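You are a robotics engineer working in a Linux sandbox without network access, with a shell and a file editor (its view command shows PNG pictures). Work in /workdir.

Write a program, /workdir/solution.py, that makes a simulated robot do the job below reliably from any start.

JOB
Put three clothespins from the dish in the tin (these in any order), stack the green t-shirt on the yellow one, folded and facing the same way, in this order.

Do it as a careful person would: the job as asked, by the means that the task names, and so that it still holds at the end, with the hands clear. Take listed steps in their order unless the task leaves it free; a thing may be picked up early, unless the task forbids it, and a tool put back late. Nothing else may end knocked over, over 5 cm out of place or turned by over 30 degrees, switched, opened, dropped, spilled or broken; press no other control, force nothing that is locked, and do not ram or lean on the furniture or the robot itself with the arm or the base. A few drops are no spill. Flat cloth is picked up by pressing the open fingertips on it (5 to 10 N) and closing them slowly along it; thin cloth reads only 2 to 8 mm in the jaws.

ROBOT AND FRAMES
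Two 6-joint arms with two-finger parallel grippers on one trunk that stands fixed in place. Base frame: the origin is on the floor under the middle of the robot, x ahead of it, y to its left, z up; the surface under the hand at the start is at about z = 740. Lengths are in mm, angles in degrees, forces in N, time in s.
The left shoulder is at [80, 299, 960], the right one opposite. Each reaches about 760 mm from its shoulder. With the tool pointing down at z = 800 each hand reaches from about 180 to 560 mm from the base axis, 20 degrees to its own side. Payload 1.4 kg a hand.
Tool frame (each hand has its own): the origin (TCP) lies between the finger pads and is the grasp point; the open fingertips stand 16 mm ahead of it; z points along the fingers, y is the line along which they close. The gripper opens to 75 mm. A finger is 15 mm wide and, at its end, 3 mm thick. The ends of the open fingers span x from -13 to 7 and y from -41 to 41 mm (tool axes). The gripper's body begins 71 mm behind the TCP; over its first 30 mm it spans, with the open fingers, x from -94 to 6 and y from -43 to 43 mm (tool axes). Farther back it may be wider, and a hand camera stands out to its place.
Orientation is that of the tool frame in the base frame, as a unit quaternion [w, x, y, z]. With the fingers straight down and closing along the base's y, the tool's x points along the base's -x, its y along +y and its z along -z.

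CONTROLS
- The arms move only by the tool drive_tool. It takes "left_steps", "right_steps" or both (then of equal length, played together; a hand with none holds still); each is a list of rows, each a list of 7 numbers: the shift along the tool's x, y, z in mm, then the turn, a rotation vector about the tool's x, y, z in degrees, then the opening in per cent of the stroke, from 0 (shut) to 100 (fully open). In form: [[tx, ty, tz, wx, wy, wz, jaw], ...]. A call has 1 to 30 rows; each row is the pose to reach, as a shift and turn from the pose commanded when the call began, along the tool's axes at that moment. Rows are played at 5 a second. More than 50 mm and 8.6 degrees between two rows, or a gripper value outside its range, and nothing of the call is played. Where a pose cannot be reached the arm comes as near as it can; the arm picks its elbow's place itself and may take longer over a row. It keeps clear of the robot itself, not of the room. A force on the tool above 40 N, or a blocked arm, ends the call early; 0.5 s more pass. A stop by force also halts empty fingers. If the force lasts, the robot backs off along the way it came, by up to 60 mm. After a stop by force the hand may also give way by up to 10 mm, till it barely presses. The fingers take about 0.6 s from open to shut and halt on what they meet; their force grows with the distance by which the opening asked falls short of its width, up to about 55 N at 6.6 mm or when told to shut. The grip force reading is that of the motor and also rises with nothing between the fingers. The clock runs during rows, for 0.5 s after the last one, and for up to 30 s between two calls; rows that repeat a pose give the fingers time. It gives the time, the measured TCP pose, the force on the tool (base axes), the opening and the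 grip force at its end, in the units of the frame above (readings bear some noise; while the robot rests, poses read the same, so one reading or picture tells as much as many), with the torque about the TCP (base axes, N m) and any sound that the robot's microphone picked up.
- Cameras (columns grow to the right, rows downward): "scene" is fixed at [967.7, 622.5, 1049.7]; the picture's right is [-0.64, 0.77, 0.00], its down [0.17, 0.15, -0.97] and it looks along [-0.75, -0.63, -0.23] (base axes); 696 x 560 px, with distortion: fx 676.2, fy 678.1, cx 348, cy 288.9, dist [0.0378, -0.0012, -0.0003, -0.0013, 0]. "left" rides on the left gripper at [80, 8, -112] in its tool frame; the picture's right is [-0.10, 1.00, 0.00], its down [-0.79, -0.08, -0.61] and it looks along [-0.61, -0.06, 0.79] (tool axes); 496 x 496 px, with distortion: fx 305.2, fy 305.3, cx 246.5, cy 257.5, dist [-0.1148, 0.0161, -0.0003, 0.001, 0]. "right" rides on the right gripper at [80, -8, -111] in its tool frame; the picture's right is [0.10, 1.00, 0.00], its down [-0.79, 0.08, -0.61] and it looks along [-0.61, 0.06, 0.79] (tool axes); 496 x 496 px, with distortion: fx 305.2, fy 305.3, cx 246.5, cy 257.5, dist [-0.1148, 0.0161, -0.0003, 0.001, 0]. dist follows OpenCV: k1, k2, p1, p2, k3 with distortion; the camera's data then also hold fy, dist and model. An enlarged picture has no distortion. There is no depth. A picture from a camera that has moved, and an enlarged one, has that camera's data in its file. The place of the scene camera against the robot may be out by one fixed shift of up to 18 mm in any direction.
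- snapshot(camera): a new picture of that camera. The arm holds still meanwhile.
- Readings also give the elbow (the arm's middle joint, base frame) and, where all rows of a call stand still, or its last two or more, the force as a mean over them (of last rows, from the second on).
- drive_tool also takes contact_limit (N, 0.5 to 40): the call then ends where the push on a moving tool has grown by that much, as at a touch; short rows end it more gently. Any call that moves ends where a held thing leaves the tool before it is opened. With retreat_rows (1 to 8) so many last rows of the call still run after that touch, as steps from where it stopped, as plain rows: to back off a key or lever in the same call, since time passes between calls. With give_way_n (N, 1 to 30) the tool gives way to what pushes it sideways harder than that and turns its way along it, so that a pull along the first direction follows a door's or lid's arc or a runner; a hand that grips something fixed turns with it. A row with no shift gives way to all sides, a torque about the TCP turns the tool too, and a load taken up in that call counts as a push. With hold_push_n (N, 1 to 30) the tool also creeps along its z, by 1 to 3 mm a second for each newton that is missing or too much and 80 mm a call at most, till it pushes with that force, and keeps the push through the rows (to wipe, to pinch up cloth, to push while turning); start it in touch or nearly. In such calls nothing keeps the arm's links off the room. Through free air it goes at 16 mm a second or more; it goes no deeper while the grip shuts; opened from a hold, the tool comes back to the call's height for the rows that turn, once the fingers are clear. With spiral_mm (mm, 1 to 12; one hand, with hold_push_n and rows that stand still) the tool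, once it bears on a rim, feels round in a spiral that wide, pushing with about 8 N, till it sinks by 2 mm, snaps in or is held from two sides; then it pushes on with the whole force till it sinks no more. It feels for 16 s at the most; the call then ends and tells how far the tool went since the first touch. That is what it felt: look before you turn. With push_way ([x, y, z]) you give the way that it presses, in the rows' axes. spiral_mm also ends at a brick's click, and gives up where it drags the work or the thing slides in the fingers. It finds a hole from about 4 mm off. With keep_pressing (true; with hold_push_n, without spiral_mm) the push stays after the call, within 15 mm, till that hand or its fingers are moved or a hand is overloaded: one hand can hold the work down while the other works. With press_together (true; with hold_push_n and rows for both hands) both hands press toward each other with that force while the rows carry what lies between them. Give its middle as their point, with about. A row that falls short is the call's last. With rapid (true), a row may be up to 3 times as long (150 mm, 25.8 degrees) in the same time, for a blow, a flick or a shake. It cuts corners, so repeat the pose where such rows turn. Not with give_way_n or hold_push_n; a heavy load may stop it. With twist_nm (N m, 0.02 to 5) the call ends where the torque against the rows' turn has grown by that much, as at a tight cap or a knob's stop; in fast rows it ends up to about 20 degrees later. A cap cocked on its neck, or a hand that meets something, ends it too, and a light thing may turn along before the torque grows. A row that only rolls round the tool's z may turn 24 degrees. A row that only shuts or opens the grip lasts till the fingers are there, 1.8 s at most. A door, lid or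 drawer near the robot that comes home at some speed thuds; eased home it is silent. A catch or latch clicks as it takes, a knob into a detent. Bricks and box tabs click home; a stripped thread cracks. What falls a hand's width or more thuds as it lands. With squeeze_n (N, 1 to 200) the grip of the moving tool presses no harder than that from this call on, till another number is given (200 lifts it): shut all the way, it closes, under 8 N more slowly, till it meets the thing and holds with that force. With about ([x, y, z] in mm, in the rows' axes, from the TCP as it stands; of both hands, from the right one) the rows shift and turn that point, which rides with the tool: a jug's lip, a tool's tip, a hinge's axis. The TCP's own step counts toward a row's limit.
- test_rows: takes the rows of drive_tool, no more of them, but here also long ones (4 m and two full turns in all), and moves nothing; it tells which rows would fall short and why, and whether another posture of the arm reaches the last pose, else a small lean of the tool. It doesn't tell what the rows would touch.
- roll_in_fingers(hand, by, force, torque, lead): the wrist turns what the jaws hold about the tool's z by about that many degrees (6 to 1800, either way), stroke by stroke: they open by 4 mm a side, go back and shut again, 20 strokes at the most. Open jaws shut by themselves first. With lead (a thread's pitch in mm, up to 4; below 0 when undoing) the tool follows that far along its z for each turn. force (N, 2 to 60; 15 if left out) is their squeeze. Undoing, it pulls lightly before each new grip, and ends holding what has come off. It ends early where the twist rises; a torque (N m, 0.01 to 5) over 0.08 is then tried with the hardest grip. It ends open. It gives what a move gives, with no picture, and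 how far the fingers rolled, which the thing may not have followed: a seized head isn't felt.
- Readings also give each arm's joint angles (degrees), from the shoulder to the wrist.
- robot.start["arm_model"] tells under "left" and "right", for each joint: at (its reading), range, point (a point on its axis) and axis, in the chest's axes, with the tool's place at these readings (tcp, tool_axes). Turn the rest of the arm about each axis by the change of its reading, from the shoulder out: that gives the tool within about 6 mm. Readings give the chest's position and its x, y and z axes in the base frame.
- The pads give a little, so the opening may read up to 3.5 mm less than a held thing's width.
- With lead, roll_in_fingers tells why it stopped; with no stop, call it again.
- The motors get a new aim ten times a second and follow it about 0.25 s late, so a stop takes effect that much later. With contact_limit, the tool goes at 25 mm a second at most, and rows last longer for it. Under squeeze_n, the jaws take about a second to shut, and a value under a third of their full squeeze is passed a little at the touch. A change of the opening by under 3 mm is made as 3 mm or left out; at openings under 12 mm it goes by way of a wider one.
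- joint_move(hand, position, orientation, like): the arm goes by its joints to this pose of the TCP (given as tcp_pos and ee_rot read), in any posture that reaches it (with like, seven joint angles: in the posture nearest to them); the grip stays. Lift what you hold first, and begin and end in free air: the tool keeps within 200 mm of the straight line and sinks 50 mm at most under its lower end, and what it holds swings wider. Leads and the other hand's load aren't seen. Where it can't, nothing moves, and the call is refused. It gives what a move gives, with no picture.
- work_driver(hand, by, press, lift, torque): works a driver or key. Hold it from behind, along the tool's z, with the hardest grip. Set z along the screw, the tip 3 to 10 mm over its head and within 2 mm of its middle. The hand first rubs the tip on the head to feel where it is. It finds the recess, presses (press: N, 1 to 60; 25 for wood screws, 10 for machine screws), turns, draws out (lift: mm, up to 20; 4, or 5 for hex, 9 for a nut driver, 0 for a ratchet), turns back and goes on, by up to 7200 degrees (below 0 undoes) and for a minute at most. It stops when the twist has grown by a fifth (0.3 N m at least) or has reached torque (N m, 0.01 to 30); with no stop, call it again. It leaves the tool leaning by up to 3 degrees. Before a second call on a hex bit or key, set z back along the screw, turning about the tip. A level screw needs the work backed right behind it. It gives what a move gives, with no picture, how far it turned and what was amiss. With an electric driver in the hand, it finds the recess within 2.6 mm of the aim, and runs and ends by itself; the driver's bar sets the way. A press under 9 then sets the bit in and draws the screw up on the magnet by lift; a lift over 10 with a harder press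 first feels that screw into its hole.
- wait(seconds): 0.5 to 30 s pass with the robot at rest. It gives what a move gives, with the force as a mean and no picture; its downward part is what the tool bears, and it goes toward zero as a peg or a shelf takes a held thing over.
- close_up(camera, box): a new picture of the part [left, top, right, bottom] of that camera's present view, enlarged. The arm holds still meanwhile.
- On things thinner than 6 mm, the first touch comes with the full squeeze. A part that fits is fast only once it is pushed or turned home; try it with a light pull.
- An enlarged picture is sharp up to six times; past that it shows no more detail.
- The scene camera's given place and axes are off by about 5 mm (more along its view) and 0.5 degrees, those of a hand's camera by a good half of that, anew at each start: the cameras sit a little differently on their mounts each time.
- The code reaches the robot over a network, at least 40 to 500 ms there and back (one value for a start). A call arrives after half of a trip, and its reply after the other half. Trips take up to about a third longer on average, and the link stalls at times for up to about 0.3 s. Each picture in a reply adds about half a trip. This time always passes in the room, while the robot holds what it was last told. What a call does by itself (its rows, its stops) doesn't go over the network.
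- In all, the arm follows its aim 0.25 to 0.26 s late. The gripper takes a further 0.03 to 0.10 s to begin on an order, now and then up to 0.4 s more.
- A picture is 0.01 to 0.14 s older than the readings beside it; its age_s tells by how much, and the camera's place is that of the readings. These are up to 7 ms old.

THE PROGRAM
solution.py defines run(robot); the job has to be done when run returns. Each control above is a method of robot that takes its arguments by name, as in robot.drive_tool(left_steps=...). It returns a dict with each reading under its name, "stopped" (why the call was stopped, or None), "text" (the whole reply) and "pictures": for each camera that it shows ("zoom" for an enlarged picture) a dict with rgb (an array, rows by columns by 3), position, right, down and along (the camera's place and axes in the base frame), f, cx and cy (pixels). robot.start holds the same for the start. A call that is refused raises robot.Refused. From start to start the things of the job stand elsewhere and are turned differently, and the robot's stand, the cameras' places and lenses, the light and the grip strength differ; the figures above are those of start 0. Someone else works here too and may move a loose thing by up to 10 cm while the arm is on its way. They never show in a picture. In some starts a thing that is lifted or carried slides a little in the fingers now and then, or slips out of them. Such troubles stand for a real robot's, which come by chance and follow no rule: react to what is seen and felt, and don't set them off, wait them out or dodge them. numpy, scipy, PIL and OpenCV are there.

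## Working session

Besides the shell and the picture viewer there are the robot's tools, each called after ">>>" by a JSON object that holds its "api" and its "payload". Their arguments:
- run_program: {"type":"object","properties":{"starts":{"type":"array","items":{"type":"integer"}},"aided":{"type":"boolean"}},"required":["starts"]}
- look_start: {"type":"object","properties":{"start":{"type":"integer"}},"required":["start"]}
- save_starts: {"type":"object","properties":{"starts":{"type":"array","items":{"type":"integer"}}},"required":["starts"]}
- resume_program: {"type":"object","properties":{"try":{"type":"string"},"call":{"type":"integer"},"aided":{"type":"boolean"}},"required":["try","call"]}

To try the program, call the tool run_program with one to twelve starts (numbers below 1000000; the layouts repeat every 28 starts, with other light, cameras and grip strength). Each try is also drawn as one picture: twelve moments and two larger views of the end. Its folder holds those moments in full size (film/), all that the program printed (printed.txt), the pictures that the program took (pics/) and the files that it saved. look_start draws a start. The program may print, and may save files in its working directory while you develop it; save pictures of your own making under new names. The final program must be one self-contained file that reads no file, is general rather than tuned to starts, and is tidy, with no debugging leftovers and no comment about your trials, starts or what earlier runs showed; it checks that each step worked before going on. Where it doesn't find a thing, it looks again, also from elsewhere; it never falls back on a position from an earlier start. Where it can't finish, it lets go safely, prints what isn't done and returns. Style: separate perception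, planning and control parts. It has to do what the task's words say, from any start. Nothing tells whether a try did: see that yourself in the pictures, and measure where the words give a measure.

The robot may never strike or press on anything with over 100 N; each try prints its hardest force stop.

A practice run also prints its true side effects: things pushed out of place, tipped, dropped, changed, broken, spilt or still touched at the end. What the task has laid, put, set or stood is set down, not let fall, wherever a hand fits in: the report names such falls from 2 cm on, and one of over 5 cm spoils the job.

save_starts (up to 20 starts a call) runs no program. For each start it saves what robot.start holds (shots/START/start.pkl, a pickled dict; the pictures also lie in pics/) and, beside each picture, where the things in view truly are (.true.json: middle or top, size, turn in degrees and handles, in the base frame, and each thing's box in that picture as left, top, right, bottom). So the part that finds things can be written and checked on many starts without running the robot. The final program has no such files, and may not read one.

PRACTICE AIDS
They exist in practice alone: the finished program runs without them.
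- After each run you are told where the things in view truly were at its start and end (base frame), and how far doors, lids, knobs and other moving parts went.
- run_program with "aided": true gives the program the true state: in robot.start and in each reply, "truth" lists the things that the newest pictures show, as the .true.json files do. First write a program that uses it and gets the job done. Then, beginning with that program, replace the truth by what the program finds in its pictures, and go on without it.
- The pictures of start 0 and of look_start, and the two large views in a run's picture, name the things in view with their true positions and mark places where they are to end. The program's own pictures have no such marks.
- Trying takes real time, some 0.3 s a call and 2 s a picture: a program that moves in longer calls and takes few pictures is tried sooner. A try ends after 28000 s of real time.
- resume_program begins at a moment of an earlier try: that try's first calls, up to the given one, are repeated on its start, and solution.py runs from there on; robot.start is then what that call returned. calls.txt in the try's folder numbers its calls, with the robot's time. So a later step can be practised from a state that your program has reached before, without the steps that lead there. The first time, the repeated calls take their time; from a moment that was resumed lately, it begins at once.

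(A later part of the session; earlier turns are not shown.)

```bash
cd /workdir && cat src/60_job.py exp/dev.py; cat tools/mk.sh tools/ed.py tools/load.py tools/looks.py; ls runs exp
```

```text
# ----------------------------------------------------------------------------
# The job's steps
# ----------------------------------------------------------------------------

class PinJob:
    """Moves three pins into the tin."""

    COUNT = 3

    def __init__(self, worker):
        self.worker, self.arms, self.scene = worker, worker.arms, worker.scene

    def do(self):
        placed = 0
        for _ in range(4 * self.COUNT):
            if placed >= self.COUNT and self.count() >= self.COUNT:
                return self.find_dish()
            pin = self.find_loose_pin()
            if pin is None:
                break
            try:
                self.move(pin, placed)
                placed += 1
            except self.worker.troubles as trouble:
                print(f"Trying again: {trouble}.")
                self.back_off()
        if self.count() < self.COUNT - (placed >= self.COUNT):
            raise Failure("not all three clothespins are seen in the tin")

    def view_over(self, spot):
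        self.worker.make_room(["left"])
        return self.worker.view_from("left", at_height(spot - [42, 0], 965), 0, 0)

    def count(self):
        """How many pins are seen in the tin."""
        view = self.view_over(self.scene.tin.middle)
        self.find_tin([view])
        return round(pins_inside(view, self.scene.tin))

    def find_loose_pin(self):
        """The nearest pin outside of the tin; looks at the dish first, and then all round it."""
        tin, dish = self.scene.tin.middle, self.scene.dish.middle
        for spot in (dish, tin, (tin + dish) / 2 - [0, 170], (tin + dish) / 2 + [0, 150]):
            loose = [pin for pin in find_pins(self.view_over(spot)) if self.scene.tin.distance(pin.middle) > 0]
            if loose:
                return min(loose, key=lambda pin: pin.middle[0])
        return None

    def find_dish(self):
        """Brings the dish's place up to date; gripping pins may have dragged it."""
        known = self.scene.dish
        self.scene.dish = find_slab([self.view_over(known.middle)], "blue", DISH, around(known.middle, 140), 0.2) or known

    def find_tin(self, views):
        """Brings the tin's place up to date, with more views if it does not seem to be where it was."""
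        known, hand = self.scene.tin, views[0].hand
        tin = find_container(views, TIN, around(known.middle, 130), 0.3)
        if tin is None or np.linalg.norm(tin.middle - known.middle) > 12:
            for across, yaw in ((70, -30), (-70, 30)):
                pose = looking(hand, at_height(known.middle + [10, across], 950), 0, yaw)
                self.arms.move({hand: [pose._replace(opening=self.arms.aim[hand].opening)]}, rest=1)
                views = views + [self.worker.view(hand)]
            tin = find_container(views, TIN, around(known.middle, 160), 0.55)
        if tin is None:
            raise Failure("the tin is not to be seen")
        self.scene.tin = tin._replace(yaw=known.yaw + wrap(tin.yaw - known.yaw, 180))

    def move(self, pin, number):
        hand, grip = self.aim_at(pin)
        arms = self.arms
        arms.move({hand: [shifted(grip, UP * 30)]})
        arms.move({hand: [shifted(grip, UP * -3)]}, speed=70, rest=1)
        rise = arms.point(hand)[2] - grip.point[2]
        if rise > 13:
            raise Failure("a finger came down on a clothespin")
        grip = shifted(grip, UP * max(rise - 0.5, -2), 0.0)
        arms.move({hand: [shifted(grip, grip.axes[:, 0] * (k % 2) * 1.5) for k in range(1, 9)]}, squeeze_n=30)
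        over = shifted(self.worker.level(hand, plan_pin_place(hand, self.scene.tin, number)), UP * 58)
        lifted = shifted(grip, UP * (36 if self.scene.tin.distance(pin.middle) > 70 else 60))
        arms.move({hand: [lifted, lifted._replace(axes=over.axes)]}, speed=150)
        self.check_grip(hand)
        arms.move({hand: [over._replace(point=at_height(lifted.point, over.point[2])), over]}, speed=180, rest=1)
        self.find_tin([self.worker.view(hand)])
        place = self.worker.level(hand, plan_pin_place(hand, self.scene.tin, number))
        arms.move({hand: [shifted(place, UP * 58), shifted(place, UP * 20)]}, speed=110, rest=1)
        self.check_grip(hand)
        if arms.point(hand)[2] > place.point[2] + 26:
            raise Failure("the clothespin did not go into the tin")
        arms.move({hand: [place]}, speed=50, rest=1)
        opening = arms.opening(hand) + 11
        arms.move({hand: [shifted(place, UP * dz, opening) for dz in (1.5, 0, 1.5, 25, 100)]}, squeeze_n=200)

    def aim_at(self, pin):
        """Hovers over a pin till a look from there finds it under the fingers."""
        for _ in range(4):
            hand, grip = plan_pin_grip(pin, [self.scene.tin])
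            self.worker.make_room([hand])
            self.arms.move({hand: [shifted(self.worker.level(hand, grip), UP * 95, STROKE)]}, rest=1)
            seen = [other for other in find_pins(self.worker.view(hand)) if self.scene.tin.distance(other.middle) > 0]
            if not seen:
                break
            expected, pin = pin, min(seen, key=lambda other: np.linalg.norm(other.middle - pin.middle))
            hand_now, grip = plan_pin_grip(pin, [self.scene.tin])
            if hand_now == hand and np.linalg.norm(pin.middle - expected.middle) < 25:
                return hand, self.worker.level(hand, grip)
        raise Failure("a clothespin is not where it was")

    def check_grip(self, hand):
        if not 6 < self.arms.opening(hand) < 27:
            raise Failure("the hand holds no clothespin")

    def back_off(self):
        """Sets down a pin that is still held, on the free table, and lifts the hands."""
        arms = self.arms
        for hand in self.worker.holders():
            spot = np.array([self.scene.tin.middle[0] + 60, self.scene.lane()[1] - 60])
            down = self.worker.level(hand, tips_at(spot, TABLE_Z + 4, tool_axes(bearing(hand, spot))))
            arms.move({hand: [arms.step(hand, UP * 70), shifted(down, UP * 90), down]}, speed=100)
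        arms.move({hand: [arms.step(hand, UP * dz, max(arms.opening(hand), 30)) for dz in (2, 0, max(900 - arms.aim[hand].point[2], 2))]
                   for hand in HANDS}, squeeze_n=200)


class ShirtJob:
    """Spreads the green shirt face down, folds it and lays it on the pile."""

    SIDE_FOLD, HEM_FOLD = 90.0, 66.0    # half widths at the chest and at the hem
    HEM_SHORT = 88.0                    # the strip's length less the way of the hands that fold it
    MOST_STEPS, MOST_FOLDS = 40, 4

    def __init__(self, worker):
        self.worker, self.arms, self.scene = worker, worker.arms, worker.scene
        self.bed, self.hem_spot, self.home = plan_bed(self.scene), plan_hem_spot(self.scene), None
        self.holds, self.pick_ups, self.folds = [], 0, 0

    def do(self):
        for _ in range(self.MOST_STEPS):
            try:
                self.return_pile()
                shirt = self.worker.look_at_shirt()
                flat = self.ready_to_fold(shirt)
                if flat is None:
                    self.spread(shirt)
                    continue
                self.holds, self.folds = [], self.folds + 1
                self.fold_sides(shirt, flat)
                self.fold_hem(flat.yaw)
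                fault = self.stack(flat.yaw)
                if fault is None or self.folds >= self.MOST_FOLDS:
                    break
                print(f"Folding again: {fault}.")
            except self.worker.troubles as trouble:
                print(f"Trying again: {trouble}.")
                self.worker.recover()
        else:
            fault = "the green t-shirt is not folded and stacked"
        self.return_pile()
        if fault is not None:
            raise Failure(fault)

    # Spreading

    def ready_to_fold(self, shirt):
        """The shirt's place if it lies flat and face down on its bed, else None."""
        flat, misfit = fit_flat(shirt, 0, (self.bed.yaw,))
        body_misfit = fit_flat(shirt, 270, (flat.yaw,))[1]
        patience = 1 + 0.15 * max(self.holds.count("hem") - 1, 0)
        on_bed = abs(flat.yaw - self.bed.yaw) < 12 and np.linalg.norm(flat.collar - self.bed.collar) < 50
        if on_bed and misfit < 10 * patience and body_misfit < 7 * patience and shirt.print_area() < 500:
            return flat
        return None

    def spread(self, shirt):
        """Lifts the shirt by the best hold that it offers and lays it out; starts afresh where that leads nowhere."""
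        worker, bed = self.worker, self.bed
        name, wishes = plan_hold(shirt, self.scene, self.holds[-1] if self.holds else None) or (None, None)
        if name is None or len(self.holds) >= 10 or self.holds[-3:] == [name] * 3:
            name, wishes = None, plan_pick_up(shirt, self.scene, self.pick_ups % 3)
            self.holds, self.pick_ups = [], self.pick_ups + 1
        self.holds.append(name)
        middle = np.array([470.0, np.clip(self.scene.lane_middle(), -70, 70)])
        if len(wishes) == 1:
            (holder, wish), = wishes.items()
            worker.hang_up(holder, wish, shirt)
            length = worker.take_lowest(holder)
            gap = np.clip(0.75 * length, 200, 330)
            worker.carry_abreast([(middle, 1270, gap, 80, 80)])
            worker.lay_toward(worker.stretch(middle, 1270, max(gap, length - 20), 80, 80), 310, 320, roll=80)
        elif name == "hem":
            worker.pinch(wishes, shirt)
            worker.lift(bed.place(260, 0), 220)
            worker.carry_abreast([(bed.place(110, 0), 1190, 220, 45)])
            worker.lay_away(worker.stretch(bed.place(110, 0), 1190, 235, 45), bed)
        else:
            worker.pinch(wishes, shirt)
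            worker.lift(middle, 260)
            worker.carry_abreast([(middle, 1250, 280, 75)])
            gap = worker.stretch(middle, 1250, 300, 75)
            worker.lay_toward(gap, *((370, 305, self.hem_spot) if name == "sleeves" else (310, 320)))

    # Folding

    def fold_sides(self, shirt, flat):
        """Folds in the corners of the hem, and then the sleeves, which those folds have moved."""
        along = flat.axes()[0]
        hem = shirt.edge(flat.place(340, 0), along)
        for hand in HANDS:
            self.fold_in(hand, shirt, flat, hem - along * 22, self.HEM_FOLD, opening=28.0, inset=6, rise=0.9, sweep=22)
        shirt = self.worker.look_at_shirt()
        for hand in HANDS:
            self.fold_in(hand, shirt, flat, hem - along * 305, self.SIDE_FOLD, opening=36.0, inset=12, rise=0.65, sweep=45)

    def fold_in(self, hand, shirt, flat, middle, half_width, opening, inset, rise, sweep):
        """Folds the edge that lies abreast of a place on the shirt's middle line in, along a line at half_width."""
        outward = flat.axes()[1] * SIDE[hand]
        wish = Wish(shirt.edge(middle, outward) - outward * inset, -outward, 60, opening, flat.yaw, 25)
        travel = 2 * ((self.worker.pinch({hand: wish}, shirt)[hand] - middle) @ outward - half_width) - 16
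        self.worker.fold_over({hand: -outward * max(travel, 30)}, rise, 6, sweep, opening * 2 / 3)

    def fold_hem(self, yaw):
        """Folds the strip's hem up to its shoulders."""
        worker, along, across = self.worker, heading(yaw), heading(yaw + 90)
        strip = worker.look_at_shirt(TABLE_Z + 10)
        box = strip.box(yaw)
        if not 150 < box.size[1] < 220:
            raise Failure("the t-shirt's sides are not folded in")
        outward = {hand: unit(along + across * SIDE[hand]) for hand in HANDS}
        spots = worker.pinch({hand: Wish(strip.tip(way) - way * 18, -way, 48, 46.0, yaw - SIDE[hand] * 55, 10, (45, 48, 51))
                              for hand, way in outward.items()}, strip, 10)
        deeper = {hand: max(box.size[0] / 2 - 20 - box.local(spot)[0], 0) for hand, spot in spots.items()}
        worker.fold_over({hand: -along * (box.size[0] - self.HEM_SHORT - 2 * min(deeper[hand], 20)) for hand in HANDS}, 0.65, 14, 45, 24.0,
                         {hand: tool_axes(yaw - SIDE[hand] * 80, 42) for hand in HANDS})

    # Stacking

    def stack(self, yaw):
        """Lays the packet on the pile; tells what is not neat about it there, or gives None."""
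        packet = self.worker.look_at_shirt(TABLE_Z + 15)
        middle, gap = self.find_fold(packet, yaw)
        if self.fetch_pile(gap):
            packet = self.worker.look_at_shirt(TABLE_Z + 15)
            middle, gap = self.find_fold(packet, yaw)
        self.turn_onto_pile(packet, middle, yaw, gap)
        return self.check_stack()

    def find_fold(self, packet, yaw):
        """The middle between the two places at which to take the packet's fold, and their distance."""
        along, across = heading(yaw), heading(yaw + 90)
        below = packet.edge(packet.middle, along) - along * 25
        left, right = (packet.edge(below, across * side) for side in (1, -1))
        width = np.linalg.norm(left - right)
        if not 135 < width < 220:
            raise Failure("the t-shirt is not folded square")
        return (left + right) / 2 + along * 13, max(width - 38, 118)

    def fetch_pile(self, gap):
        """Finds the pile and slides it within reach; tells whether it had to be slid."""
        for pushes in range(4):
            self.find_pile()
            shift = plan_pile_shift(self.scene.pile, gap - 10)
            if not shift.any():
                return pushes > 0
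            self.worker.push_pile(shift + unit(shift) * 10)
        raise Failure("the pile does not come within reach")

    def return_pile(self):
        if self.home is not None and np.linalg.norm(self.home - self.scene.pile.middle) > 25:
            way_home = self.home - self.scene.pile.middle
            self.worker.push_pile(way_home + unit(way_home) * 4)

    def views_of_pile(self):
        self.worker.make_room(["right"])
        pile = self.scene.pile
        return [self.worker.view_from("right", at_height(pile.place(along, across), 1010), 0, pile.yaw + yaw)
                for along, across, yaw in ((-10, 0, 0), (50, 50, -20), (50, -50, 20))]

    def find_pile(self):
        pile = find_slab(self.views_of_pile(), "yellow", PILE, around(self.scene.pile.middle, 200), 0.3)
        if pile is None:
            raise Failure("the yellow t-shirt is not to be seen")
        self.scene.pile = pile
        if self.home is None:
            self.home = pile.middle

    def turn_onto_pile(self, packet, middle, yaw, gap):
        """Lifts the packet by the corners of its fold, and lays it on the pile with its front up."""
        worker, pile = self.worker, self.scene.pile
        outward = {hand: heading(yaw + 90 * SIDE[hand]) for hand in HANDS}
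        spots = worker.pinch({hand: Wish(middle + way * gap / 2, -way, 16, 50.0, angle_of(-way), 0, FOLD_LEANS)
                              for hand, way in outward.items()}, packet, 15)
        middle, gap = (spots["left"] + spots["right"]) / 2, np.linalg.norm(spots["left"] - spots["right"])
        worker.carry_both([hold_fold(middle - heading(yaw) * back, TABLE_Z + height, yaw, gap)
< truncated lines 292-293 >
..._both(plan_lay_on_pile(pile, gap), speed=120)
        worker.let_go({hand: -heading(pile.yaw) * 22 for hand in HANDS}, 30.0)

    def check_stack(self):
        pile = self.scene.pile
        shirt = find_shirt(self.views_of_pile(), pile.top + 12)
        if shirt is None:
            return "the green t-shirt is not on the pile"
        box = shirt.box(pile.yaw)
        print("stack", pile.local(box.middle), box.size, round(shirt.area / np.prod(box.size), 2), pile.local(GRID[shirt.emblem].mean(0)))
        return None


def run(robot):
    worker = Worker(robot)
    try:
        worker.survey()
    except worker.troubles as trouble:
        print(f"Nothing is done: {trouble}.")
        return
    for job in (PinJob, ShirtJob):
        try:
            job(worker).do()
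        except worker.troubles as trouble:
            print(f"Not done: {trouble}.")
            worker.recover()
    try:
        worker.make_room([])
    except worker.troubles as trouble:
        print(f"The hands are not clear: {trouble}.")


# ---- development harness ----
import pickle, time, builtins, traceback, sys
np.set_printoptions(precision=1, suppress=True, linewidth=200)
CAP = [640]
_LOG = open('log.txt', 'w'); _R = [None]; _N = [0]
def log(*a): builtins.print(*a, file=_LOG, flush=True)
def print(*a): log('PRINT', *a); builtins.print(f'[{_R[0].n}]', *a)
def who(k=2): return sys._getframe(k).f_code.co_name
def tr():
    t = _R[0].truth.get('green t-shirt')
    return t and {k: t.get(k) for k in ('own_corners', 'neck', 'lies_open', 'top_z')}
class Recorder:
    def __init__(s, robot):
        s.robot, s.start, s.Refused, s.calls, s.last = robot, robot.start, robot.Refused, [], robot.start
        s.truth = {t['name']: t for t in robot.start.get('truth', [])}; s.t0 = time.time(); s.n = 0
        pickle.dump({k: v for k, v in robot.start.items() if k != 'pictures'}, open('start.pkl', 'wb'))
    def __getattr__(s, name):
        def call(**kw):
            if s.last['time_s'] - s.start['time_s'] > CAP[0]: raise RuntimeError('time cap')
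            try: rep = getattr(s.robot, name)(**kw)
            except s.Refused as e: log('REFUSED', name, e); raise
            s.n += 1
            for t in rep.get('truth', []): s.truth[t['name']] = t
            if 'left_tcp_pos' in rep:
                s.last = rep; st = [f.name for f in traceback.extract_stack() if f.name not in ('move', '_play', 'call', 'carry', 'carry_abreast', 'carry_both', 'wrapped')][-2:]
                log(f"#{s.n} t={rep['time_s']} real={time.time()-s.t0:.0f} {'/'.join(st)} r{max([len(v) for k, v in kw.items() if k.endswith('_steps')] + [0])}",
                    *[f"{h[0].upper()} {np.array(rep[h+'_tcp_pos']).round()} w{rep[h+'_grip_width']} F{np.linalg.norm(rep[h+'_wrist_force']):.0f}" for h in HANDS if h + '_steps' in kw], rep['stopped'] or '')
            s.calls.append((name, kw, {k: v for k, v in rep.items() if k != 'pictures'},
                            {c: {k: v for k, v in p.items() if k != 'rgb'} for c, p in rep.get('pictures', {}).items()}))
            return rep
        return call
    def dump(s): pickle.dump(s.calls, open('log.pkl', 'wb'))
def ortho(views, z=745):
    acc, wt = 0, 0
    for v in views:
        L = from_above(v, np.dstack([cv2.distanceTransform(v.clear.astype(np.uint8), cv2.DIST_L2, 3).clip(0, 25) / 25, v.rgb]), z)
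        w = L[..., 0] * np.exp(-np.linalg.norm(GRID - v.position[:2], axis=-1) / 25.)
        acc = acc + L[..., 1:] * w[..., None]; wt = wt + w
    return np.ascontiguousarray((acc / np.maximum(wt, 1e-30)[..., None])[..., ::-1].astype(np.uint8))
def after(owner, name, hook):
    old = owner[name] if isinstance(owner, dict) else getattr(owner, name)
    def wrapped(*a, **k):
        r = old(*a, **k)
        try: hook(r, *a, **k)
        except Exception: log('hook', name, traceback.format_exc()[-400:])
        return r
    owner.__setitem__(name, wrapped) if isinstance(owner, dict) else setattr(owner, name, wrapped)
_TOP = {}
def _save_top(): cv2.imwrite(_TOP['file'], _TOP['im'][::-1, ::-1][60:380, _TOP['c'] - 160:_TOP['c'] + 160])
def _mark(p, c=(0, 255, 255)):
    if _TOP: cv2.drawMarker(_TOP['im'], tuple(int(x) for x in grid_cells(np.array(p)[:2])), c, cv2.MARKER_CROSS, 8, 1); _save_top()
def _on_shirt(sil, views, z):
    if sil is None: return log('LOOK none')
    tag = [f.name for f in traceback.extract_stack() if f.name not in ('wrapped', 'look_at_shirt', '_on_shirt')][-1]
    _N[0] += 1; im = ortho(views, z); t = tr()
    cv2.polylines(im, [grid_cells(sil.outline).astype(np.int32)], True, (255, 255, 255), 1)
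    if t and t['own_corners']:
        for p, c in zip(t['own_corners'] + [t['neck']], [(255, 0, 0), (255, 200, 0), (0, 0, 255), (255, 0, 255), (0, 0, 0)]):
            cv2.circle(im, tuple(int(c) for c in grid_cells(np.array(p[:2]))), 3, c, 1)
    _TOP.update(im=im, file=f'top{_N[0]:02d}_{tag}.jpg', c=int(np.clip(660 - grid_cells(sil.middle)[0], 160, 500))); _save_top()
    pickle.dump(dict(mask=np.packbits(sil.mask), emblem=np.packbits(sil.emblem), unseen=np.packbits(sil.unseen), truth=t, n=_R[0].n), open(f'top{_N[0]:02d}_{tag}.pkl', 'wb'))
    log('LOOK', _N[0], tag, 'call', _R[0].n, 'area', round(sil.area), 'middle', sil.middle, 'emblem', sil.emblem.sum() * 4, t)
def _on_flat(r, shirt, start=0, yaws=()):
    log('FLAT', start, len(yaws), r[0].collar, round(r[0].yaw), round(r[1], 1))
def _on_corner(p, views, holder, height):
    ims = []; log('CORNER', p, 'holder', holder, tr())
    for v in views:
        im = np.ascontiguousarray(v.rgb[..., ::-1]); m = shirt_masks(v)[0]; im[m & ~shrunk(m, 1)] = 255
        if p is not None: cv2.circle(im, tuple(int(c) for c in v.pixels(p)), 6, (0, 0, 255), 2)
        ims.append(cv2.resize(im[::-1, ::-1], (330, 330), interpolation=cv2.INTER_AREA))
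    _N[0] += 1; cv2.imwrite(f'air{_N[0]:02d}.jpg', np.hstack(ims))
_SCENE = []
def peek(tag, p, half=170, cam='scene'):
    r = _R[0]
    if cam == 'scene':
        if not _SCENE: _SCENE.append(r.snapshot(camera='scene')['pictures']['scene'])
        c = _SCENE[0]
    else: c = r.snapshot(camera=cam)['pictures'][cam]
    l = (np.array(p, float) - c['position']) @ np.column_stack([c['right'], c['down'], c['along']]); H, W = c['rgb'].shape[:2]
    q = l[:2] / l[2]; q = q * (1 + c['dist'][0] * q @ q)
    u, v = q * c['f'] + [c['cx'], c['cy']]; rad = min(half / l[2] * c['f'], W / 2 - 2)
    u, v = np.clip(u, rad, W - rad), np.clip(v, rad * .75, H - rad * .75)
    im = r.close_up(camera=cam, box=[int(u - rad), int(v - .75 * rad), int(u + rad), int(v + .75 * rad)])['pictures']['zoom']['rgb']
    _N[0] += 1; cv2.imwrite(f'z{_N[0]:02d}_{tag}.jpg', im[..., ::-1] if cam == 'scene' else im[::-1, ::-1, ::-1])
def final_views(job):
    a = job.arms; pile = job.scene.pile
    for k, (dx, dy, z, lean, yaw) in enumerate([(-20, 0, 1010, 0, 0), (0, 170, 900, 30, -90)]):
        a.move({'right': [Step(at_height(pile.place(dx, dy), z), tool_axes(pile.yaw + yaw, lean), STROKE)]}, rest=1)
        peek(f'pile{k}', at_height(pile.middle, 795), 175, 'right')
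    log('FINAL', _R[0].truth.get('green t-shirt'), _R[0].truth.get('folded yellow t-shirt'))
def variant(k):
    ShirtJob.SIDE_FOLD = (90, 85)[k % 2]; ShirtJob.HEM_SHORT = (88, 100)[k // 2 % 2]
    log('VARIANT', ShirtJob.SIDE_FOLD, ShirtJob.HEM_SHORT, __import__('os').getcwd())
def instrument():
    G = globals()
    after(G, 'find_shirt', _on_shirt); after(G, 'fit_flat', _on_flat); after(G, 'lowest_corner', _on_corner)
    after(G, 'lowest_height', lambda r, v, h: log('LOW', r, h))
    after(G, 'plan_bed', lambda r, s: log('BED', r))
    after(G, 'find_pins', lambda r, v: log('PINS', [(p.middle, round(p.yaw)) for p in r], [(t['centre'], t['yaw']) for t in _R[0].calls[-1][2].get('truth', []) if t['name'] == 'clothespin']))
    after(G, 'pins_inside', lambda r, v, t: log('INSIDE', round(r, 2)))
    after(G, 'fit_outline', lambda r, *a: log('FIT', r[0].size, r[0].middle, r[0].yaw, round(r[1], 2)))
    after(Worker, 'survey', lambda r, w: (log('CAL', w.scene.calibration.error, w.scene.calibration.table, 'lane', w.scene.lane(), _R[0].truth), pickle.dump(
        dict({n: getattr(w.scene, n) and tuple(getattr(w.scene, n)) for n in ('tin', 'dish', 'pile', 'basket')}, table=w.scene.calibration.table, error=w.scene.calibration.error, colour=w.scene.calibration.table_colour), open('scene.pkl', 'wb'))))
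    after(Worker, 'stretch', lambda r, *a: log('TAUT', round(r), tr()))
    after(Worker, 'take_lowest', lambda r, *a: log('LENGTH', round(r)))
    def on_shift(r, sil, v, spot, z):
        im = np.ascontiguousarray(v.rgb[..., ::-1]); near = sil.outline[np.linalg.norm(sil.outline - spot, axis=1) < 90][::3]
        for d, c in ((0, (255, 0, 0)), (r, (255, 255, 255))):
            for p in v.pixels(np.column_stack([near + d, np.full(len(near), z)])): cv2.circle(im, tuple(int(x) for x in p), 1, c, -1)
        cv2.drawMarker(im, tuple(int(x) for x in v.pixels(at_height(spot + r, z))), (0, 255, 255), cv2.MARKER_CROSS, 10, 1)
        cv2.imwrite(f'hov{_R[0].n:03d}.jpg', im[::-1, ::-1][130:, 60:-60]); log('HOVER', v.hand, spot, r)
    after(Silhouette, 'shift_in', on_shift)
    old = Worker.press_and_close
    def wrapped(self, goals, harder):
        for h, g in goals.items(): p = (g.point + 16 * g.axes[:, 2])[:2]; _mark(p); log('PINCH', h, p, round(np.degrees(np.arccos(-g.axes[2, 2]))), harder)
        return old(self, goals, harder)
    Worker.press_and_close = wrapped
    after(G, 'plan_hold', lambda r, *a: log('HOLD', r and r[0]))
    after(G, 'plan_pile_shift', lambda r, p, g: log('SHIFT', r, p.middle, p.yaw, g, _R[0].truth.get('folded yellow t-shirt')))
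    def on_carry(r, w, routes, **k):
        if 'turn_onto_pile' in [f.name for f in traceback.extract_stack()] and w.arms.point('left')[2] > 950:
            peek('hang', (w.arms.point('left') + w.arms.point('right')) / 2 - [0, 0, 110], 200)
    after(Worker, 'carry', on_carry)
    variant(int(__import__('os').getcwd().split('start')[-1].split('_')[0]))
    after(ShirtJob, 'check_stack', lambda r, j, *a: final_views(j))
_run = run
def run(robot):
    rec = _R[0] = Recorder(robot); instrument()
    try: globals().get('go', _run)(rec)
    except Exception: log(traceback.format_exc()); builtins.print(traceback.format_exc()[-300:])
    finally: rec.dump()
#!/bin/bash
cd /workdir; cat src/[0-9]*.py "$@" > solution.py; python3 -c "import ast;ast.parse(open('solution.py').read())"
def sub(f,a,b):
    f='/workdir/src/'+f if not f.startswith(('/','exp','tools')) else f
    p=open(f).read(); assert p.count(a)==1,(f,p.count(a),a); open(f,'w').write(p.replace(a,b))
def between(f,a,b,new):
    f='/workdir/src/'+f if not f.startswith(('/','exp','tools')) else f
    p=open(f).read(); i=p.index(a); j=p.index(b,i+1) if b else len(p); open(f,'w').write(p[:i]+new+p[j:])
"""exec this: gives src/* and load(run) -> views (in order), truth"""
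import sys,glob,pickle,json,os,time
sys.path.insert(0,'/workdir/tools'); from mont import mont
for _f in sorted(glob.glob('/workdir/src/[0-9]*.py')): exec(compile(open(_f).read(),_f,'exec'))
np.set_printoptions(precision=1,suppress=True,linewidth=190)
def load(run, most=999):
    calls=pickle.load(open(run+'/log.pkl','rb')); s=run.split('start')[1]
    files=[f for f in sorted(glob.glob(run+'/pics/*.png'),key=lambda f:int(os.path.basename(f).split('_')[0])) if not os.path.basename(f).startswith('000')]
    last=None; views=[]; truth={}; k=0
    try: last=pickle.load(open(run+'/start.pkl','rb'))
    except Exception:
        if os.path.exists(f'/workdir/shots/{s}/start.pkl'): last=pickle.load(open(f'/workdir/shots/{s}/start.pkl','rb'))
    for n,(name,kw,rep,pics) in enumerate(calls):
        if 'left_tcp_pos' in rep: last=rep
        for t in rep.get('truth',[]):
            if t['name']=='clothespin':
                P=truth.setdefault('pins',[])
                if len(P)<3 and all(np.linalg.norm(np.array(p['centre'])-t['centre'])>10 for p in P): P.append(t)
            truth.setdefault(t['name'],t)
        for cam,p in pics.items():
            f=files[k]; k+=1
            if cam in HANDS and len(views)<most:
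                assert cam in f,(f,cam)
                w,x,y,z=last[cam+'_ee_rot']
                v=View(cam,dict(p,rgb=cv2.imread(f)[...,::-1].copy()),np.array(last[cam+'_tcp_pos'],float),Rotation.from_quat([x,y,z,w]).as_matrix(),last[cam+'_joint angles'],last[cam+'_grip_width'])
                v.n=n+1; v.truth=rep.get('truth'); views.append(v)
    return views,truth
def ortho(views, z=745):
    acc, wt = 0, 0
    for v in views:
        w = from_above(v, cv2.distanceTransform(v.clear.astype(np.uint8), cv2.DIST_L2, 3).clip(0, 25) / 25, z)
        w = w * np.exp(-np.linalg.norm(GRID - v.position[:2], axis=-1) / 25.)
        acc = acc + from_above(v, v.rgb, z) * w[..., None]; wt = wt + w
    return np.ascontiguousarray((acc / np.maximum(wt, 1e-30)[..., None])[..., ::-1].astype(np.uint8))
"""exec after load.py: looks(run) -> [(tag, views, truth)], scene"""
import re
def scene_of(run):
    d=pickle.load(open(run+'/scene.pkl','rb')); sc=Scene.__new__(Scene); cal=sc.calibration=Calibration.__new__(Calibration)
    cal.table,cal.error,cal.table_colour=d['table'],d['error'],d['colour']
    for n in ('tin','dish','pile','basket'): setattr(sc,n,d[n] and Box(*d[n]))
    return sc
def looks(run):
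    V,_=load(run); sc=scene_of(run); out=[]
    for f in sorted(glob.glob(run+'/top*.pkl')):
        d=pickle.load(open(f,'rb'))
        if 'check' in f: continue
        vs=[v for v in V if v.n<=d['n']][-4:]
        out.append((run[-2:].strip('t')+'/'+os.path.basename(f)[3:5],sc.calibration.refine(vs,745),d['truth']))
    return out,sc
def sil_of(f):
    d=pickle.load(open(f,'rb')); u=lambda k:np.unpackbits(d[k])[:GRID[...,0].size].reshape(GRID.shape[:2])>0
    return Silhouette(u('mask'),u('emblem'),u('unseen')),d['truth']
exp:
dev.py
dev_old.py
e1.py
e10.py
e11.py
e2.py
e3.py
e4.py
e5.py
e6.py
e7.py
e8.py
e9.py
e_osc.py
job.py

runs:
003_start1
004_start1
004_start12
004_start20
004_start6
005_start1
005_start18
005_start2
005_start25
006_start0
006_start1
006_start12
006_start15
006_start2
006_start20
006_start23
006_start25
006_start26
006_start27
006_start6
006_start9
007_start20
008_start20
009_start20
010_start20
011_start20
012_start20
013_start20
014_start20
015_start20
016_start20
017_start20
018_start20
019_start0
019_start1
019_start12
019_start15
019_start19
019_start2
019_start23
019_start26
019_start27
019_start4
019_start6
019_start9
020_start0
020_start1
020_start12
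020_start15
020_start19
020_start2
020_start23
020_start26
020_start27
020_start4
020_start6
020_start9
021_start15
022_start0
022_start1
022_start10
022_start12
022_start14
022_start15
022_start2
022_start23
022_start25
022_start3
022_start4
022_start5
023_start0
023_start1
023_start10
023_start12
023_start15
023_start2
023_start23
023_start25
023_start3
023_start4
023_start5
023_start9
024_start2
```

```bash
cd /workdir && sed -n 283,300p src/60_job.py; cat tools/dry.py tools/pol2.py tools/seq.py tools/folds.py tools/mont.py tools/fake.py; cat /tmp/t1.py /tmp/t2.py /tmp/t3.py; cat exp/e_osc.py
```

```text
    def turn_onto_pile(self, packet, middle, yaw, gap):
        """Lifts the packet by the corners of its fold, and lays it on the pile with its front up."""
        worker, pile = self.worker, self.scene.pile
        outward = {hand: heading(yaw + 90 * SIDE[hand]) for hand in HANDS}
        spots = worker.pinch({hand: Wish(middle + way * gap / 2, -way, 16, 50.0, angle_of(-way), 0, FOLD_LEANS)
                              for hand, way in outward.items()}, packet, 15)
        middle, gap = (spots["left"] + spots["right"]) / 2, np.linalg.norm(spots["left"] - spots["right"])
        worker.carry_both([hold_fold(middle - heading(yaw) * back, TABLE_Z + height, yaw, gap)
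                           for back, height in ((35, 90), (100, 190), (135, 255), (115, 305))], speed=150)
        worker.carry_both(plan_lay_on_pile(pile, gap), speed=120)
        worker.let_go({hand: -heading(pile.yaw) * 22 for hand in HANDS}, 30.0)

    def check_stack(self):
        pile = self.scene.pile
        shirt = find_shirt(self.views_of_pile(), pile.top + 12)
        if shirt is None:
            return "the green t-shirt is not on the pile"
"""kinematic dry run of the whole job on the saved layouts, with scripted perception"""
__name__='x'; exec(open('/workdir/tools/scenes.py').read())
import traceback
exec(open("/workdir/tools/armpts.py").read())
st=pickle.load(open('/workdir/shots/1/start.pkl','rb'))
class Fake:
    class Refused(Exception): pass
    def __init__(s):
        s.start=st; s.r=dict(st); s.t=0; s.limit=470; s.w=18; s.P={h:(np.array(st[h+'_tcp_pos'],float),Rotation.from_quat(np.roll(st[h+'_ee_rot'],-1)).as_matrix()) for h in HANDS}
    def drive_tool(s,**kw):
        r=dict(s.r); n=len(kw.get('left_steps') or kw['right_steps']); track={h:[s.P[h]]*n for h in HANDS}
        who='/'.join([f.name for f in traceback.extract_stack() if f.name not in('move','_play','drive_tool','carry','carry_abreast','carry_both')][-2:])
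        for h in HANDS:
            rows=kw.get(h+'_steps')
            if rows is None: continue
            assert 1<=len(rows)<=30 and len(rows)==n; p,R=s.P[h]; a,B=np.zeros(3),np.eye(3); track[h]=[]
            for w in rows:
                b,C=np.array(w[:3]),twist(w[3:6]); k=3 if kw.get('rapid') else 1
                assert np.linalg.norm(b-a)<=50*k and np.linalg.norm(twist_between(B,C))<=8.6*k,who; a,B=b,C
                if not reachable(h,p+R@a,R@B,-1): print('  edge',who,h,p+R@a,joint_angles(h,p+R@a,R@B))
                track[h].append((p+R@a,R@B))
            s.P[h]=(p+R@a,R@B); r[h+'_ee_rot']=list(np.roll(Rotation.from_matrix(R@B).as_quat(),1)); r[h+'_grip_width']=max(s.w,w[6]*.75)
        best=999; hit=set()
        gaps=[np.linalg.norm(arm_points('left',Step(*L,0))[:,None]-arm_points('right',Step(*Rr,0)),axis=-1).min() for L,Rr in zip(track['left'],track['right']) if joint_angles('left',*L) is not None and joint_angles('right',*Rr) is not None]
        if min(gaps)<160: print('  arms',who,round(min(gaps)))
        for L,Rr in zip(track['left'],track['right']):
            A,B=hand_points(Step(*L,40)),hand_points(Step(*Rr,40)); best=min(best,np.linalg.norm(A[::3,None]-B[::3],axis=-1).min())
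            for P in (A,B):
                for b in s.scene.obstacles():
                    if np.any((b.distance(P)==0)&(P[:,2]<b.top)): hit.add(int(b.size[0]))
        if best<35: print('  near',who,round(best))
        if hit and not any(k in who for k in('do/mv','push','turn_onto')): print('  hit',who,hit)
        for h in HANDS: r[h+'_tcp_pos']=list(s.P[h][0])
        g=r['left_tcp_pos'][1]-r['right_tcp_pos'][1]
        if 'stretch' in who and g>s.limit: r['left_tcp_pos'][1]-=g-s.limit
        s.t+=n/5+.8; r['time_s']=round(s.t,1); r['stopped']=None; s.r=r; return r
def poly(pts,emblem=False):
    m=cv2.fillPoly(np.zeros(GRID.shape[:2],np.uint8),[np.round(grid_cells(np.array(pts,float))).astype(np.int32)],1)>0
    return Silhouette(m,m&emblem,m&False)
class V:
    def __init__(s,h): s.hand=h
Worker.view=lambda s,h:V(h)
def vf(s,h,*a): s.arms.move({h:[looking(h,*a)]},rest=1); return V(h)
Worker.view_from=vf
def main(s):
    global find_pins,find_container,pins_inside,lowest_height,lowest_corner,find_slab,find_shirt
    f=Fake(); w=Worker(f); sc=w.scene=f.scene=scene_of(s); y=sc.lane_middle(); bed=plan_bed(sc)
    for pair in FIRST_VIEWPOINTS+MORE_VIEWPOINTS: w.arms.move({h:[looking(h,*p)] for h,p in zip(HANDS,pair)})
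    pins=[PIN._replace(middle=sc.dish.place(k*52,0),yaw=sc.dish.yaw+90) for k in(-1,0,1)]
    find_slab=lambda *a:None; find_pins=lambda v:list(pins); find_container=lambda *a:sc.tin; pins_inside=lambda *a:3-len(pins)
    om=PinJob.move
    def mv(j,p,n): om(j,p,n); pins.pop(0)
    PinJob.move=mv; PinJob(w).do(); PinJob.move=om; t1=f.t; f.w=4
    L=iter([500]*9); cur=[0]
    def lowest_height(v,h): cur[0]=cur[0] or next(L); return h[2]-cur[0]
    def lowest_corner(v,h,z): c=cur[0]; cur[0]=0; f.limit=c-20; return h-[0,0,c-20]
    R=lambda a,b,c:[bed.place(*q) for q in((a,c),(b,c),(b,-c),(a,-c))]
    e=min(480,sc.lane()[1]-sc.lane()[0]-60)/2+20
    e=min(e,235); diag=lambda g:poly([(310,bed.place(85,0)[1]+e),(310,bed.place(85,0)[1]-e),bed.place(390,60*g)])
    fl=lambda yaw,e=False:poly(Flat(np.array([500.,np.clip(y,-60,60)])-heading(yaw)*212,yaw).outline(),e)
    heap=poly([(490,y)+95*heading(a) for a in range(0,360,30)])
    U=poly([bed.place(*q) for q in((70,200),(110,152),(350,146),(350,-146),(110,-152),(70,-200))])
    strip=poly([bed.place(*q) for q in((0,92),(200,92),(425,58),(425,-58),(200,-92),(0,-92))]); hs=plan_hem_spot(sc)
    U=poly([hs+q for q in((-260,200),(-220,152),(0,146),(0,-146),(-220,-152),(-260,-200))]); F=poly(bed.outline())
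    seq=[(heap,470),(diag(1),470),(diag(-1),430),(fl(90,True),480),(poly(bed.outline(),True),470),(fl(-90,True),480),(diag(-1),400),(U,290),(F,0),(F,0),(strip,0),(poly(R(0,225,79)),0),(poly(R(0,225,79)),0)]
    Silhouette.shift_in=lambda *a:np.zeros(2)
    def look(s,z=0):
        for x,height,lean in((290,1060,8),(480,1050,22)): s.arms.move({h:[looking(h,(x,y+SIDE[h]*135,height),lean,0)] for h in HANDS})
        sil,f.limit=seq.pop(0); return sil
    Worker.look_at_shirt=look
    find_slab=lambda *a:sc.pile; find_shirt=lambda *a:poly(sc.pile.corners(),True)
    op2=Worker.pinch
    def pinch(s,W,*a):
        P={h:plan_pinch(h,q,sc) for h,q in W.items()}
        if any(p is None or p.cost>110 for p in P.values()): print('  pinch',sys._getframe(1).f_code.co_name,j.holds,{h:p and (p.spot,p.cost) for h,p in P.items()})
        return op2(s,W,*a)
    Worker.pinch=pinch
    j=ShirtJob(w); H=[]; w.troubles=()
    try:
        oh=j.spread; j.spread=lambda q:(oh(q),H.append(j.holds[-1])); j.do(); w.make_room([])
    except Failure: print(traceback.format_exc()[-500:])
    Worker.pinch=op2; print('start',s,'pins',round(t1),'all',round(f.t),H)
for s in map(int,sys.argv[1:]) if sys.argv[1:] else sorted(S): main(s)
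exec(open('tools/load.py').read()); exec(open('tools/looks.py').read())
N=['HL','HR','SR','SL']
def lab(p,t):
    d=np.linalg.norm(np.array(t['own_corners'])[:,:2]-p,axis=1); return f"{N[d.argmin()]}{d.min():3.0f}"
for run in sys.argv[1:]:
  sc=scene_of(run)
  class W: scene=sc; arms=None
  job=ShirtJob(W); print(run,job.hem_spot,np.array(sc.lane()))
  for f in sorted(glob.glob(run+'/top*_do.pkl')):
    s,t=sil_of(f)
    if not t or not t['own_corners'] or s.area<45000: continue
    t0=time.time(); r=job.ready_to_fold(s); h=None if r else plan_hold(s,sc,None)
    print(' ',f.split('top')[1][:2],'READY' if r else h and (h[0],{k:(lab(plan_pinch(k,w,sc).spot,t),plan_pinch(k,w,sc).cost) for k,w in h[1].items()}),f'{time.time()-t0:.1f}s')
"""seq.py out size RUN...: the looks of each try with the hold chosen"""
import sys,glob,cv2,re; sys.path.insert(0,'/workdir/tools'); from mont import mont
ims=[];L=[]; S=int(sys.argv[2])
key=lambda f:int(re.search(r'(\d+)',f.split('/')[-1]).group(1))
for R in sys.argv[3:]:
    info={}; cur=None
    for l in open(R+'/log.txt'):
        w=l.split()
        if not w: continue
        if w[0]=='LOOK' and w[1]!='none': cur=int(w[1]); info[cur]='#'+w[4]
        elif cur and w[0]=='HOLD': info[cur]+=' '+w[1]
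        elif cur and w[0]=='TAUT': info[cur]+=' '+w[1]
        elif cur and w[0]=='PRINT' and 'stack' not in l: info[cur]+=' !'
    for f in sorted(glob.glob(R+'/top*.jpg'),key=key):
        ims.append(cv2.resize(cv2.imread(f)[20:],(S,S*300//320),interpolation=cv2.INTER_AREA)); L.append(f"{R.split('start')[1]}/{key(f)} {info.get(key(f),'')}")
mont(ims,sys.argv[1],1980//S,1.0,L)
"""folds.py out RUN...: strip, packet, hang, stack views"""
import sys,glob,cv2,re; sys.path.insert(0,'/workdir/tools'); from mont import mont
ims=[];L=[]
key=lambda f:int(re.search(r'(\d+)',f.split('/')[-1]).group(1))
for R in sys.argv[2:]:
    F=sorted(glob.glob(R+'/top*.jpg')+glob.glob(R+'/z*.jpg'),key=key)
    h=[i for i,f in enumerate(F) if 'fold_hem' in f]
    if not h: continue
    pick=lambda t:([f for f in F[h[-1]:] if t in f] or [None])[-1]
    for f in [F[h[-1]-1] if h[-1] else None,F[h[-1]],pick('_stack.') and [f for f in F[h[-1]:] if re.search(r'top\d+_stack',f)][0],pick('hang'),pick('pile0'),pick('pile1')]:
        im=cv2.imread(f) if f else cv2.imread(F[0])*0
        k=310/im.shape[0]; im=cv2.resize(im,None,fx=k,fy=k,interpolation=cv2.INTER_AREA); c=im.shape[1]//2
        ims.append(im[:,max(c-165,0):c+165]); L.append(R.split('start')[1]+' '+(f.split('/')[-1][:-4] if f else ''))
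mont(ims,sys.argv[1],6,1.0,L)
import sys, cv2, numpy as np
def mont(files, out, cols=4, scale=1.0, labels=None):
    ims=[cv2.imread(f) if isinstance(f,str) else f for f in files]
    h=max(i.shape[0] for i in ims); w=max(i.shape[1] for i in ims)
    h2,w2=int(h*scale),int(w*scale)
    rows=(len(ims)+cols-1)//cols
    M=np.zeros((rows*h2,cols*w2,3),np.uint8)
    for k,im in enumerate(ims):
        im=cv2.resize(im,(int(im.shape[1]*scale),int(im.shape[0]*scale)),interpolation=cv2.INTER_AREA)
        if im.ndim==2: im=cv2.cvtColor(im,cv2.COLOR_GRAY2BGR)
        lab=labels[k] if labels else (files[k][-28:] if isinstance(files[k],str) else str(k))
        cv2.putText(im,str(lab),(3,14),0,0.45,(0,0,0),3);cv2.putText(im,str(lab),(3,14),0,0.45,(0,255,255),1)
        M[(k//cols)*h2:(k//cols)*h2+im.shape[0],(k%cols)*w2:(k%cols)*w2+im.shape[1]]=im
    cv2.imwrite(out,M)
if __name__=='__main__':
    mont(sys.argv[4:],sys.argv[1],int(sys.argv[2]),float(sys.argv[3]))
"""kinematic dry run of solution.py's moves: checks reach and row limits"""
import sys,pickle,numpy as np,os
from scipy.spatial.transform import Rotation as Rot
os.makedirs('/tmp/f',exist_ok=True); src=open('/workdir/solution.py').read(); st=pickle.load(open('/workdir/shots/1/start.pkl','rb')); os.chdir('/tmp/f'); exec(src)
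class Fake:
    class Refused(Exception): pass
    def __init__(s):
        s.start=st; s.r=dict(st); s.t=0; s.P={h:(np.array(st[h+'_tcp_pos'],float),Rot.from_quat(np.roll(st[h+'_ee_rot'],-1)).as_matrix()) for h in HANDS}
    def drive_tool(s,**kw):
        r=dict(s.r)
        for h in HANDS:
            rows=kw.get(h+'_steps')
            if rows is None: continue
            assert 1<=len(rows)<=30; p,R=s.P[h]; a,B=np.zeros(3),np.eye(3); q0=None
            for w in rows:
                b,C=np.array(w[:3]),twist(w[3:6]); k=3 if kw.get('rapid') else 1
                assert np.linalg.norm(b-a)<=50*k and np.linalg.norm(twist_between(B,C))<=8.6*k; a,B=b,C
                if not reachable(h,p+R@a,R@B,-1): print('edge',h,p+R@a,joint_angles(h,p+R@a,R@B))
            s.P[h]=(p+R@a,R@B); r[h+'_tcp_pos']=list(p+R@a); r[h+'_ee_rot']=list(np.roll(Rot.from_matrix(R@B).as_quat(),1)); r[h+'_grip_width']=max(4,w[6]*.75); n=len(rows)
        s.t+=n/5+.8; r['time_s']=round(s.t,1); r['stopped']=None; s.r=r; return r
exec(open('tools/load.py').read()); exec(open('tools/looks.py').read())
N=['HL','HR','SR','SL']
def lab(p,t):
    d=np.linalg.norm(np.array(t['own_corners'])[:,:2]-p,axis=1); return f"{N[d.argmin()]}{d.min():3.0f}"
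rows=[]; ims=[]
for run in sorted(glob.glob('runs/02[023]_*')):
    info={};cur=None;prev=''
    for l in open(run+'/log.txt'):
        w=l.split()
        if not w: continue
        if w[0]=='LOOK' and w[1]!='none': cur=int(w[1]); info[cur]=prev or info.get(cur-1,''); prev=''
        elif w[0]=='HOLD': prev+=w[1]
        elif w[0]=='LENGTH': prev+=' air'
        elif w[0]=='TAUT': prev+=' '+w[1]
    for f in sorted(glob.glob(run+'/top*.pkl')):
        k=int(f.split('top')[1][:2]); how=info.get(k,'')
        if not ('air' in how or 'diag' in how): continue
        s,t=sil_of(f)
        if not t or not t['own_corners']: continue
        ends={h:s.tip(heading(115*SIDE[h])) for h in HANDS}; base=ends['left']-ends['right']; away=-normal_of(unit(base)); far=s.tip(away)
        depth=(far-ends['left'])@away; dl,dr=(np.linalg.norm(ends[h]-far) for h in HANDS)
        blunt=(s.mask&(np.linalg.norm(GRID-far,axis=-1)<90)).sum()*4/(np.pi*90**2)*360
        rows.append((round(depth),f"{run[5:].replace('start','')}/{k:<2} {how:18} area {s.area/1000:4.0f} base {np.linalg.norm(base):4.0f} depth {depth:4.0f} dl {dl:4.0f} dr {dr:4.0f} ang {blunt:4.0f} print {s.print_area():5.0f} L {lab(ends['left'],t)} far {lab(far,t)} R {lab(ends['right'],t)}",f[:-3]+'jpg'))
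rows.sort()
for i,r in enumerate(rows): print(i,r[1])
mont([cv2.resize(cv2.imread(r[2])[40:],(180,158),interpolation=cv2.INTER_AREA) for r in rows],'v/a.jpg',11,1.0,[str(i) for i in range(len(rows))])
import glob,re,ast,numpy as np
np.set_printoptions(precision=0,suppress=True,linewidth=200)
for run in sorted(glob.glob('runs/023_*')):
    hold=None;taut=None;end=None
    for l in open(run+'/log.txt'):
        if l.startswith('HOLD'): hold=l.split()[1]; taut=None
        elif l.startswith('TAUT') and hold=='sleeves': taut=(l.split()[1],ast.literal_eval(l[l.index('{'):]))
        elif 'lay_toward r' in l: end=re.findall(r'\[([^\]]*)\]',l)
        elif l.startswith('LOOK') and taut:
            t=ast.literal_eval(l[l.index('{'):]); a=np.array(taut[1]['own_corners']); b=np.array(t['own_corners'])
            print(run[9:],l.split()[1],'taut',taut[0],'air H',a[0],a[1],'Sz',a[2:,2],'neck',np.array(taut[1]['neck'])[[0,2]],'| H',b[0,:2],b[1,:2],'neck',np.array(t['neck'])[:2],'area',l.split()[6]); taut=None
import glob,re,ast,pickle,numpy as np
for run in sorted(glob.glob('runs/023_start'+s)[0] for s in ('12','23','25','1','9','4')):
    calls=pickle.load(open(run+'/log.pkl','rb')); seq=[]; hold=None
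    for l in open(run+'/log.txt'):
        if l.startswith('HOLD'): hold=l.split()[1]
        if '/stretch r' in l:
            r=calls[int(l.split()[0][1:])-1][2]; seq.append((r['left_tcp_pos'][1]-r['right_tcp_pos'][1], r['right_wrist_force'][1]-r['left_wrist_force'][1]))
        elif l.startswith('TAUT'):
            g=np.array(seq); t=float(l.split()[1]); 
            print(run[9:],hold,l.split()[1],'gap',g[0,0].round(),'steps',np.diff(g[:,0]).round().astype(int).tolist(),'pull',g[:,1].round().astype(int).tolist()); seq=[]

def go(robot):
    a = Arms(robot)
    def series(tag, n=5):
        log('SERIES', tag); prev = None; rows = []
        for k in range(n):
            p = robot.snapshot(camera='left')['pictures']['left']
            v = View('left', p, *a.pose('left'), a.readings['left_joint angles'], 75); v.table_colour = v.find_table_colour()
            P = [q.middle.round() for q in find_pins(v)]
            log('  ', np.array(p['position']), round(np.degrees(np.arcsin(p['along'][2])), 2), p['age_s'], sorted(x[0] for x in P))
            if k % 2: a.readings = robot.wait(seconds=0.5); log('   J', a.readings['left_joint angles'], a.readings['left_wrist_force'], a.readings['left_torque'])
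    a.move({'right': [looking('right', (300, -430, 1000))], 'left': [looking('left', (300, 280, 1000), 20, 5)]}, rest=1)
    series('init', 2)
    for speed in (240, 100):
        a.move({'left': [looking('left', (520, 258, 965), 0, 0)]}, rest=1, speed=speed); series(f'out {speed}', 7)
        a.move({'left': [looking('left', (290, 280, 965), 0, 0)]}, rest=1, speed=speed); series(f'in {speed}', 7)
    a.move({'left': [looking('left', (520, 258, 965), 25, 0)]}, rest=1); series('out lean', 5)
    a.move({'left': [looking('left', (330, 280, 965), 25, 0)]}, rest=1); series('in lean', 5)
```

```bash
cd /workdir && python3 tools/seq.py v/s.png 200 runs/023_start0 runs/023_start3 runs/023_start4 runs/023_start5 runs/023_start10 runs/023_start12 runs/023_start15 runs/023_start23; ls runs/023_start0 | head -100
```

```text
air02.jpg
air04.jpg
calls.txt
film
film.png
hov070.jpg
hov098.jpg
hov126.jpg
hov127.jpg
hov144.jpg
hov145.jpg
hov165.jpg
hov166.jpg
hov185.jpg
hov192.jpg
hov205.jpg
hov212.jpg
hov224.jpg
hov225.jpg
hov244.jpg
hov245.jpg
log.pkl
log.txt
pics
printed.txt
scene.pkl
solution.py
start.pkl
top01_do.jpg
top01_do.pkl
top03_do.jpg
top03_do.pkl
top05_do.jpg
top05_do.pkl
top06_do.jpg
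top06_do.pkl
top07_do.jpg
top07_do.pkl
top08_do.jpg
top08_do.pkl
top09_fold_sides.jpg
top09_fold_sides.pkl
top10_fold_hem.jpg
top10_fold_hem.pkl
top11_stack.jpg
top11_stack.pkl
top13_check_stack.jpg
top13_check_stack.pkl
z12_hang.jpg
z14_pile0.jpg
z15_pile1.jpg
```

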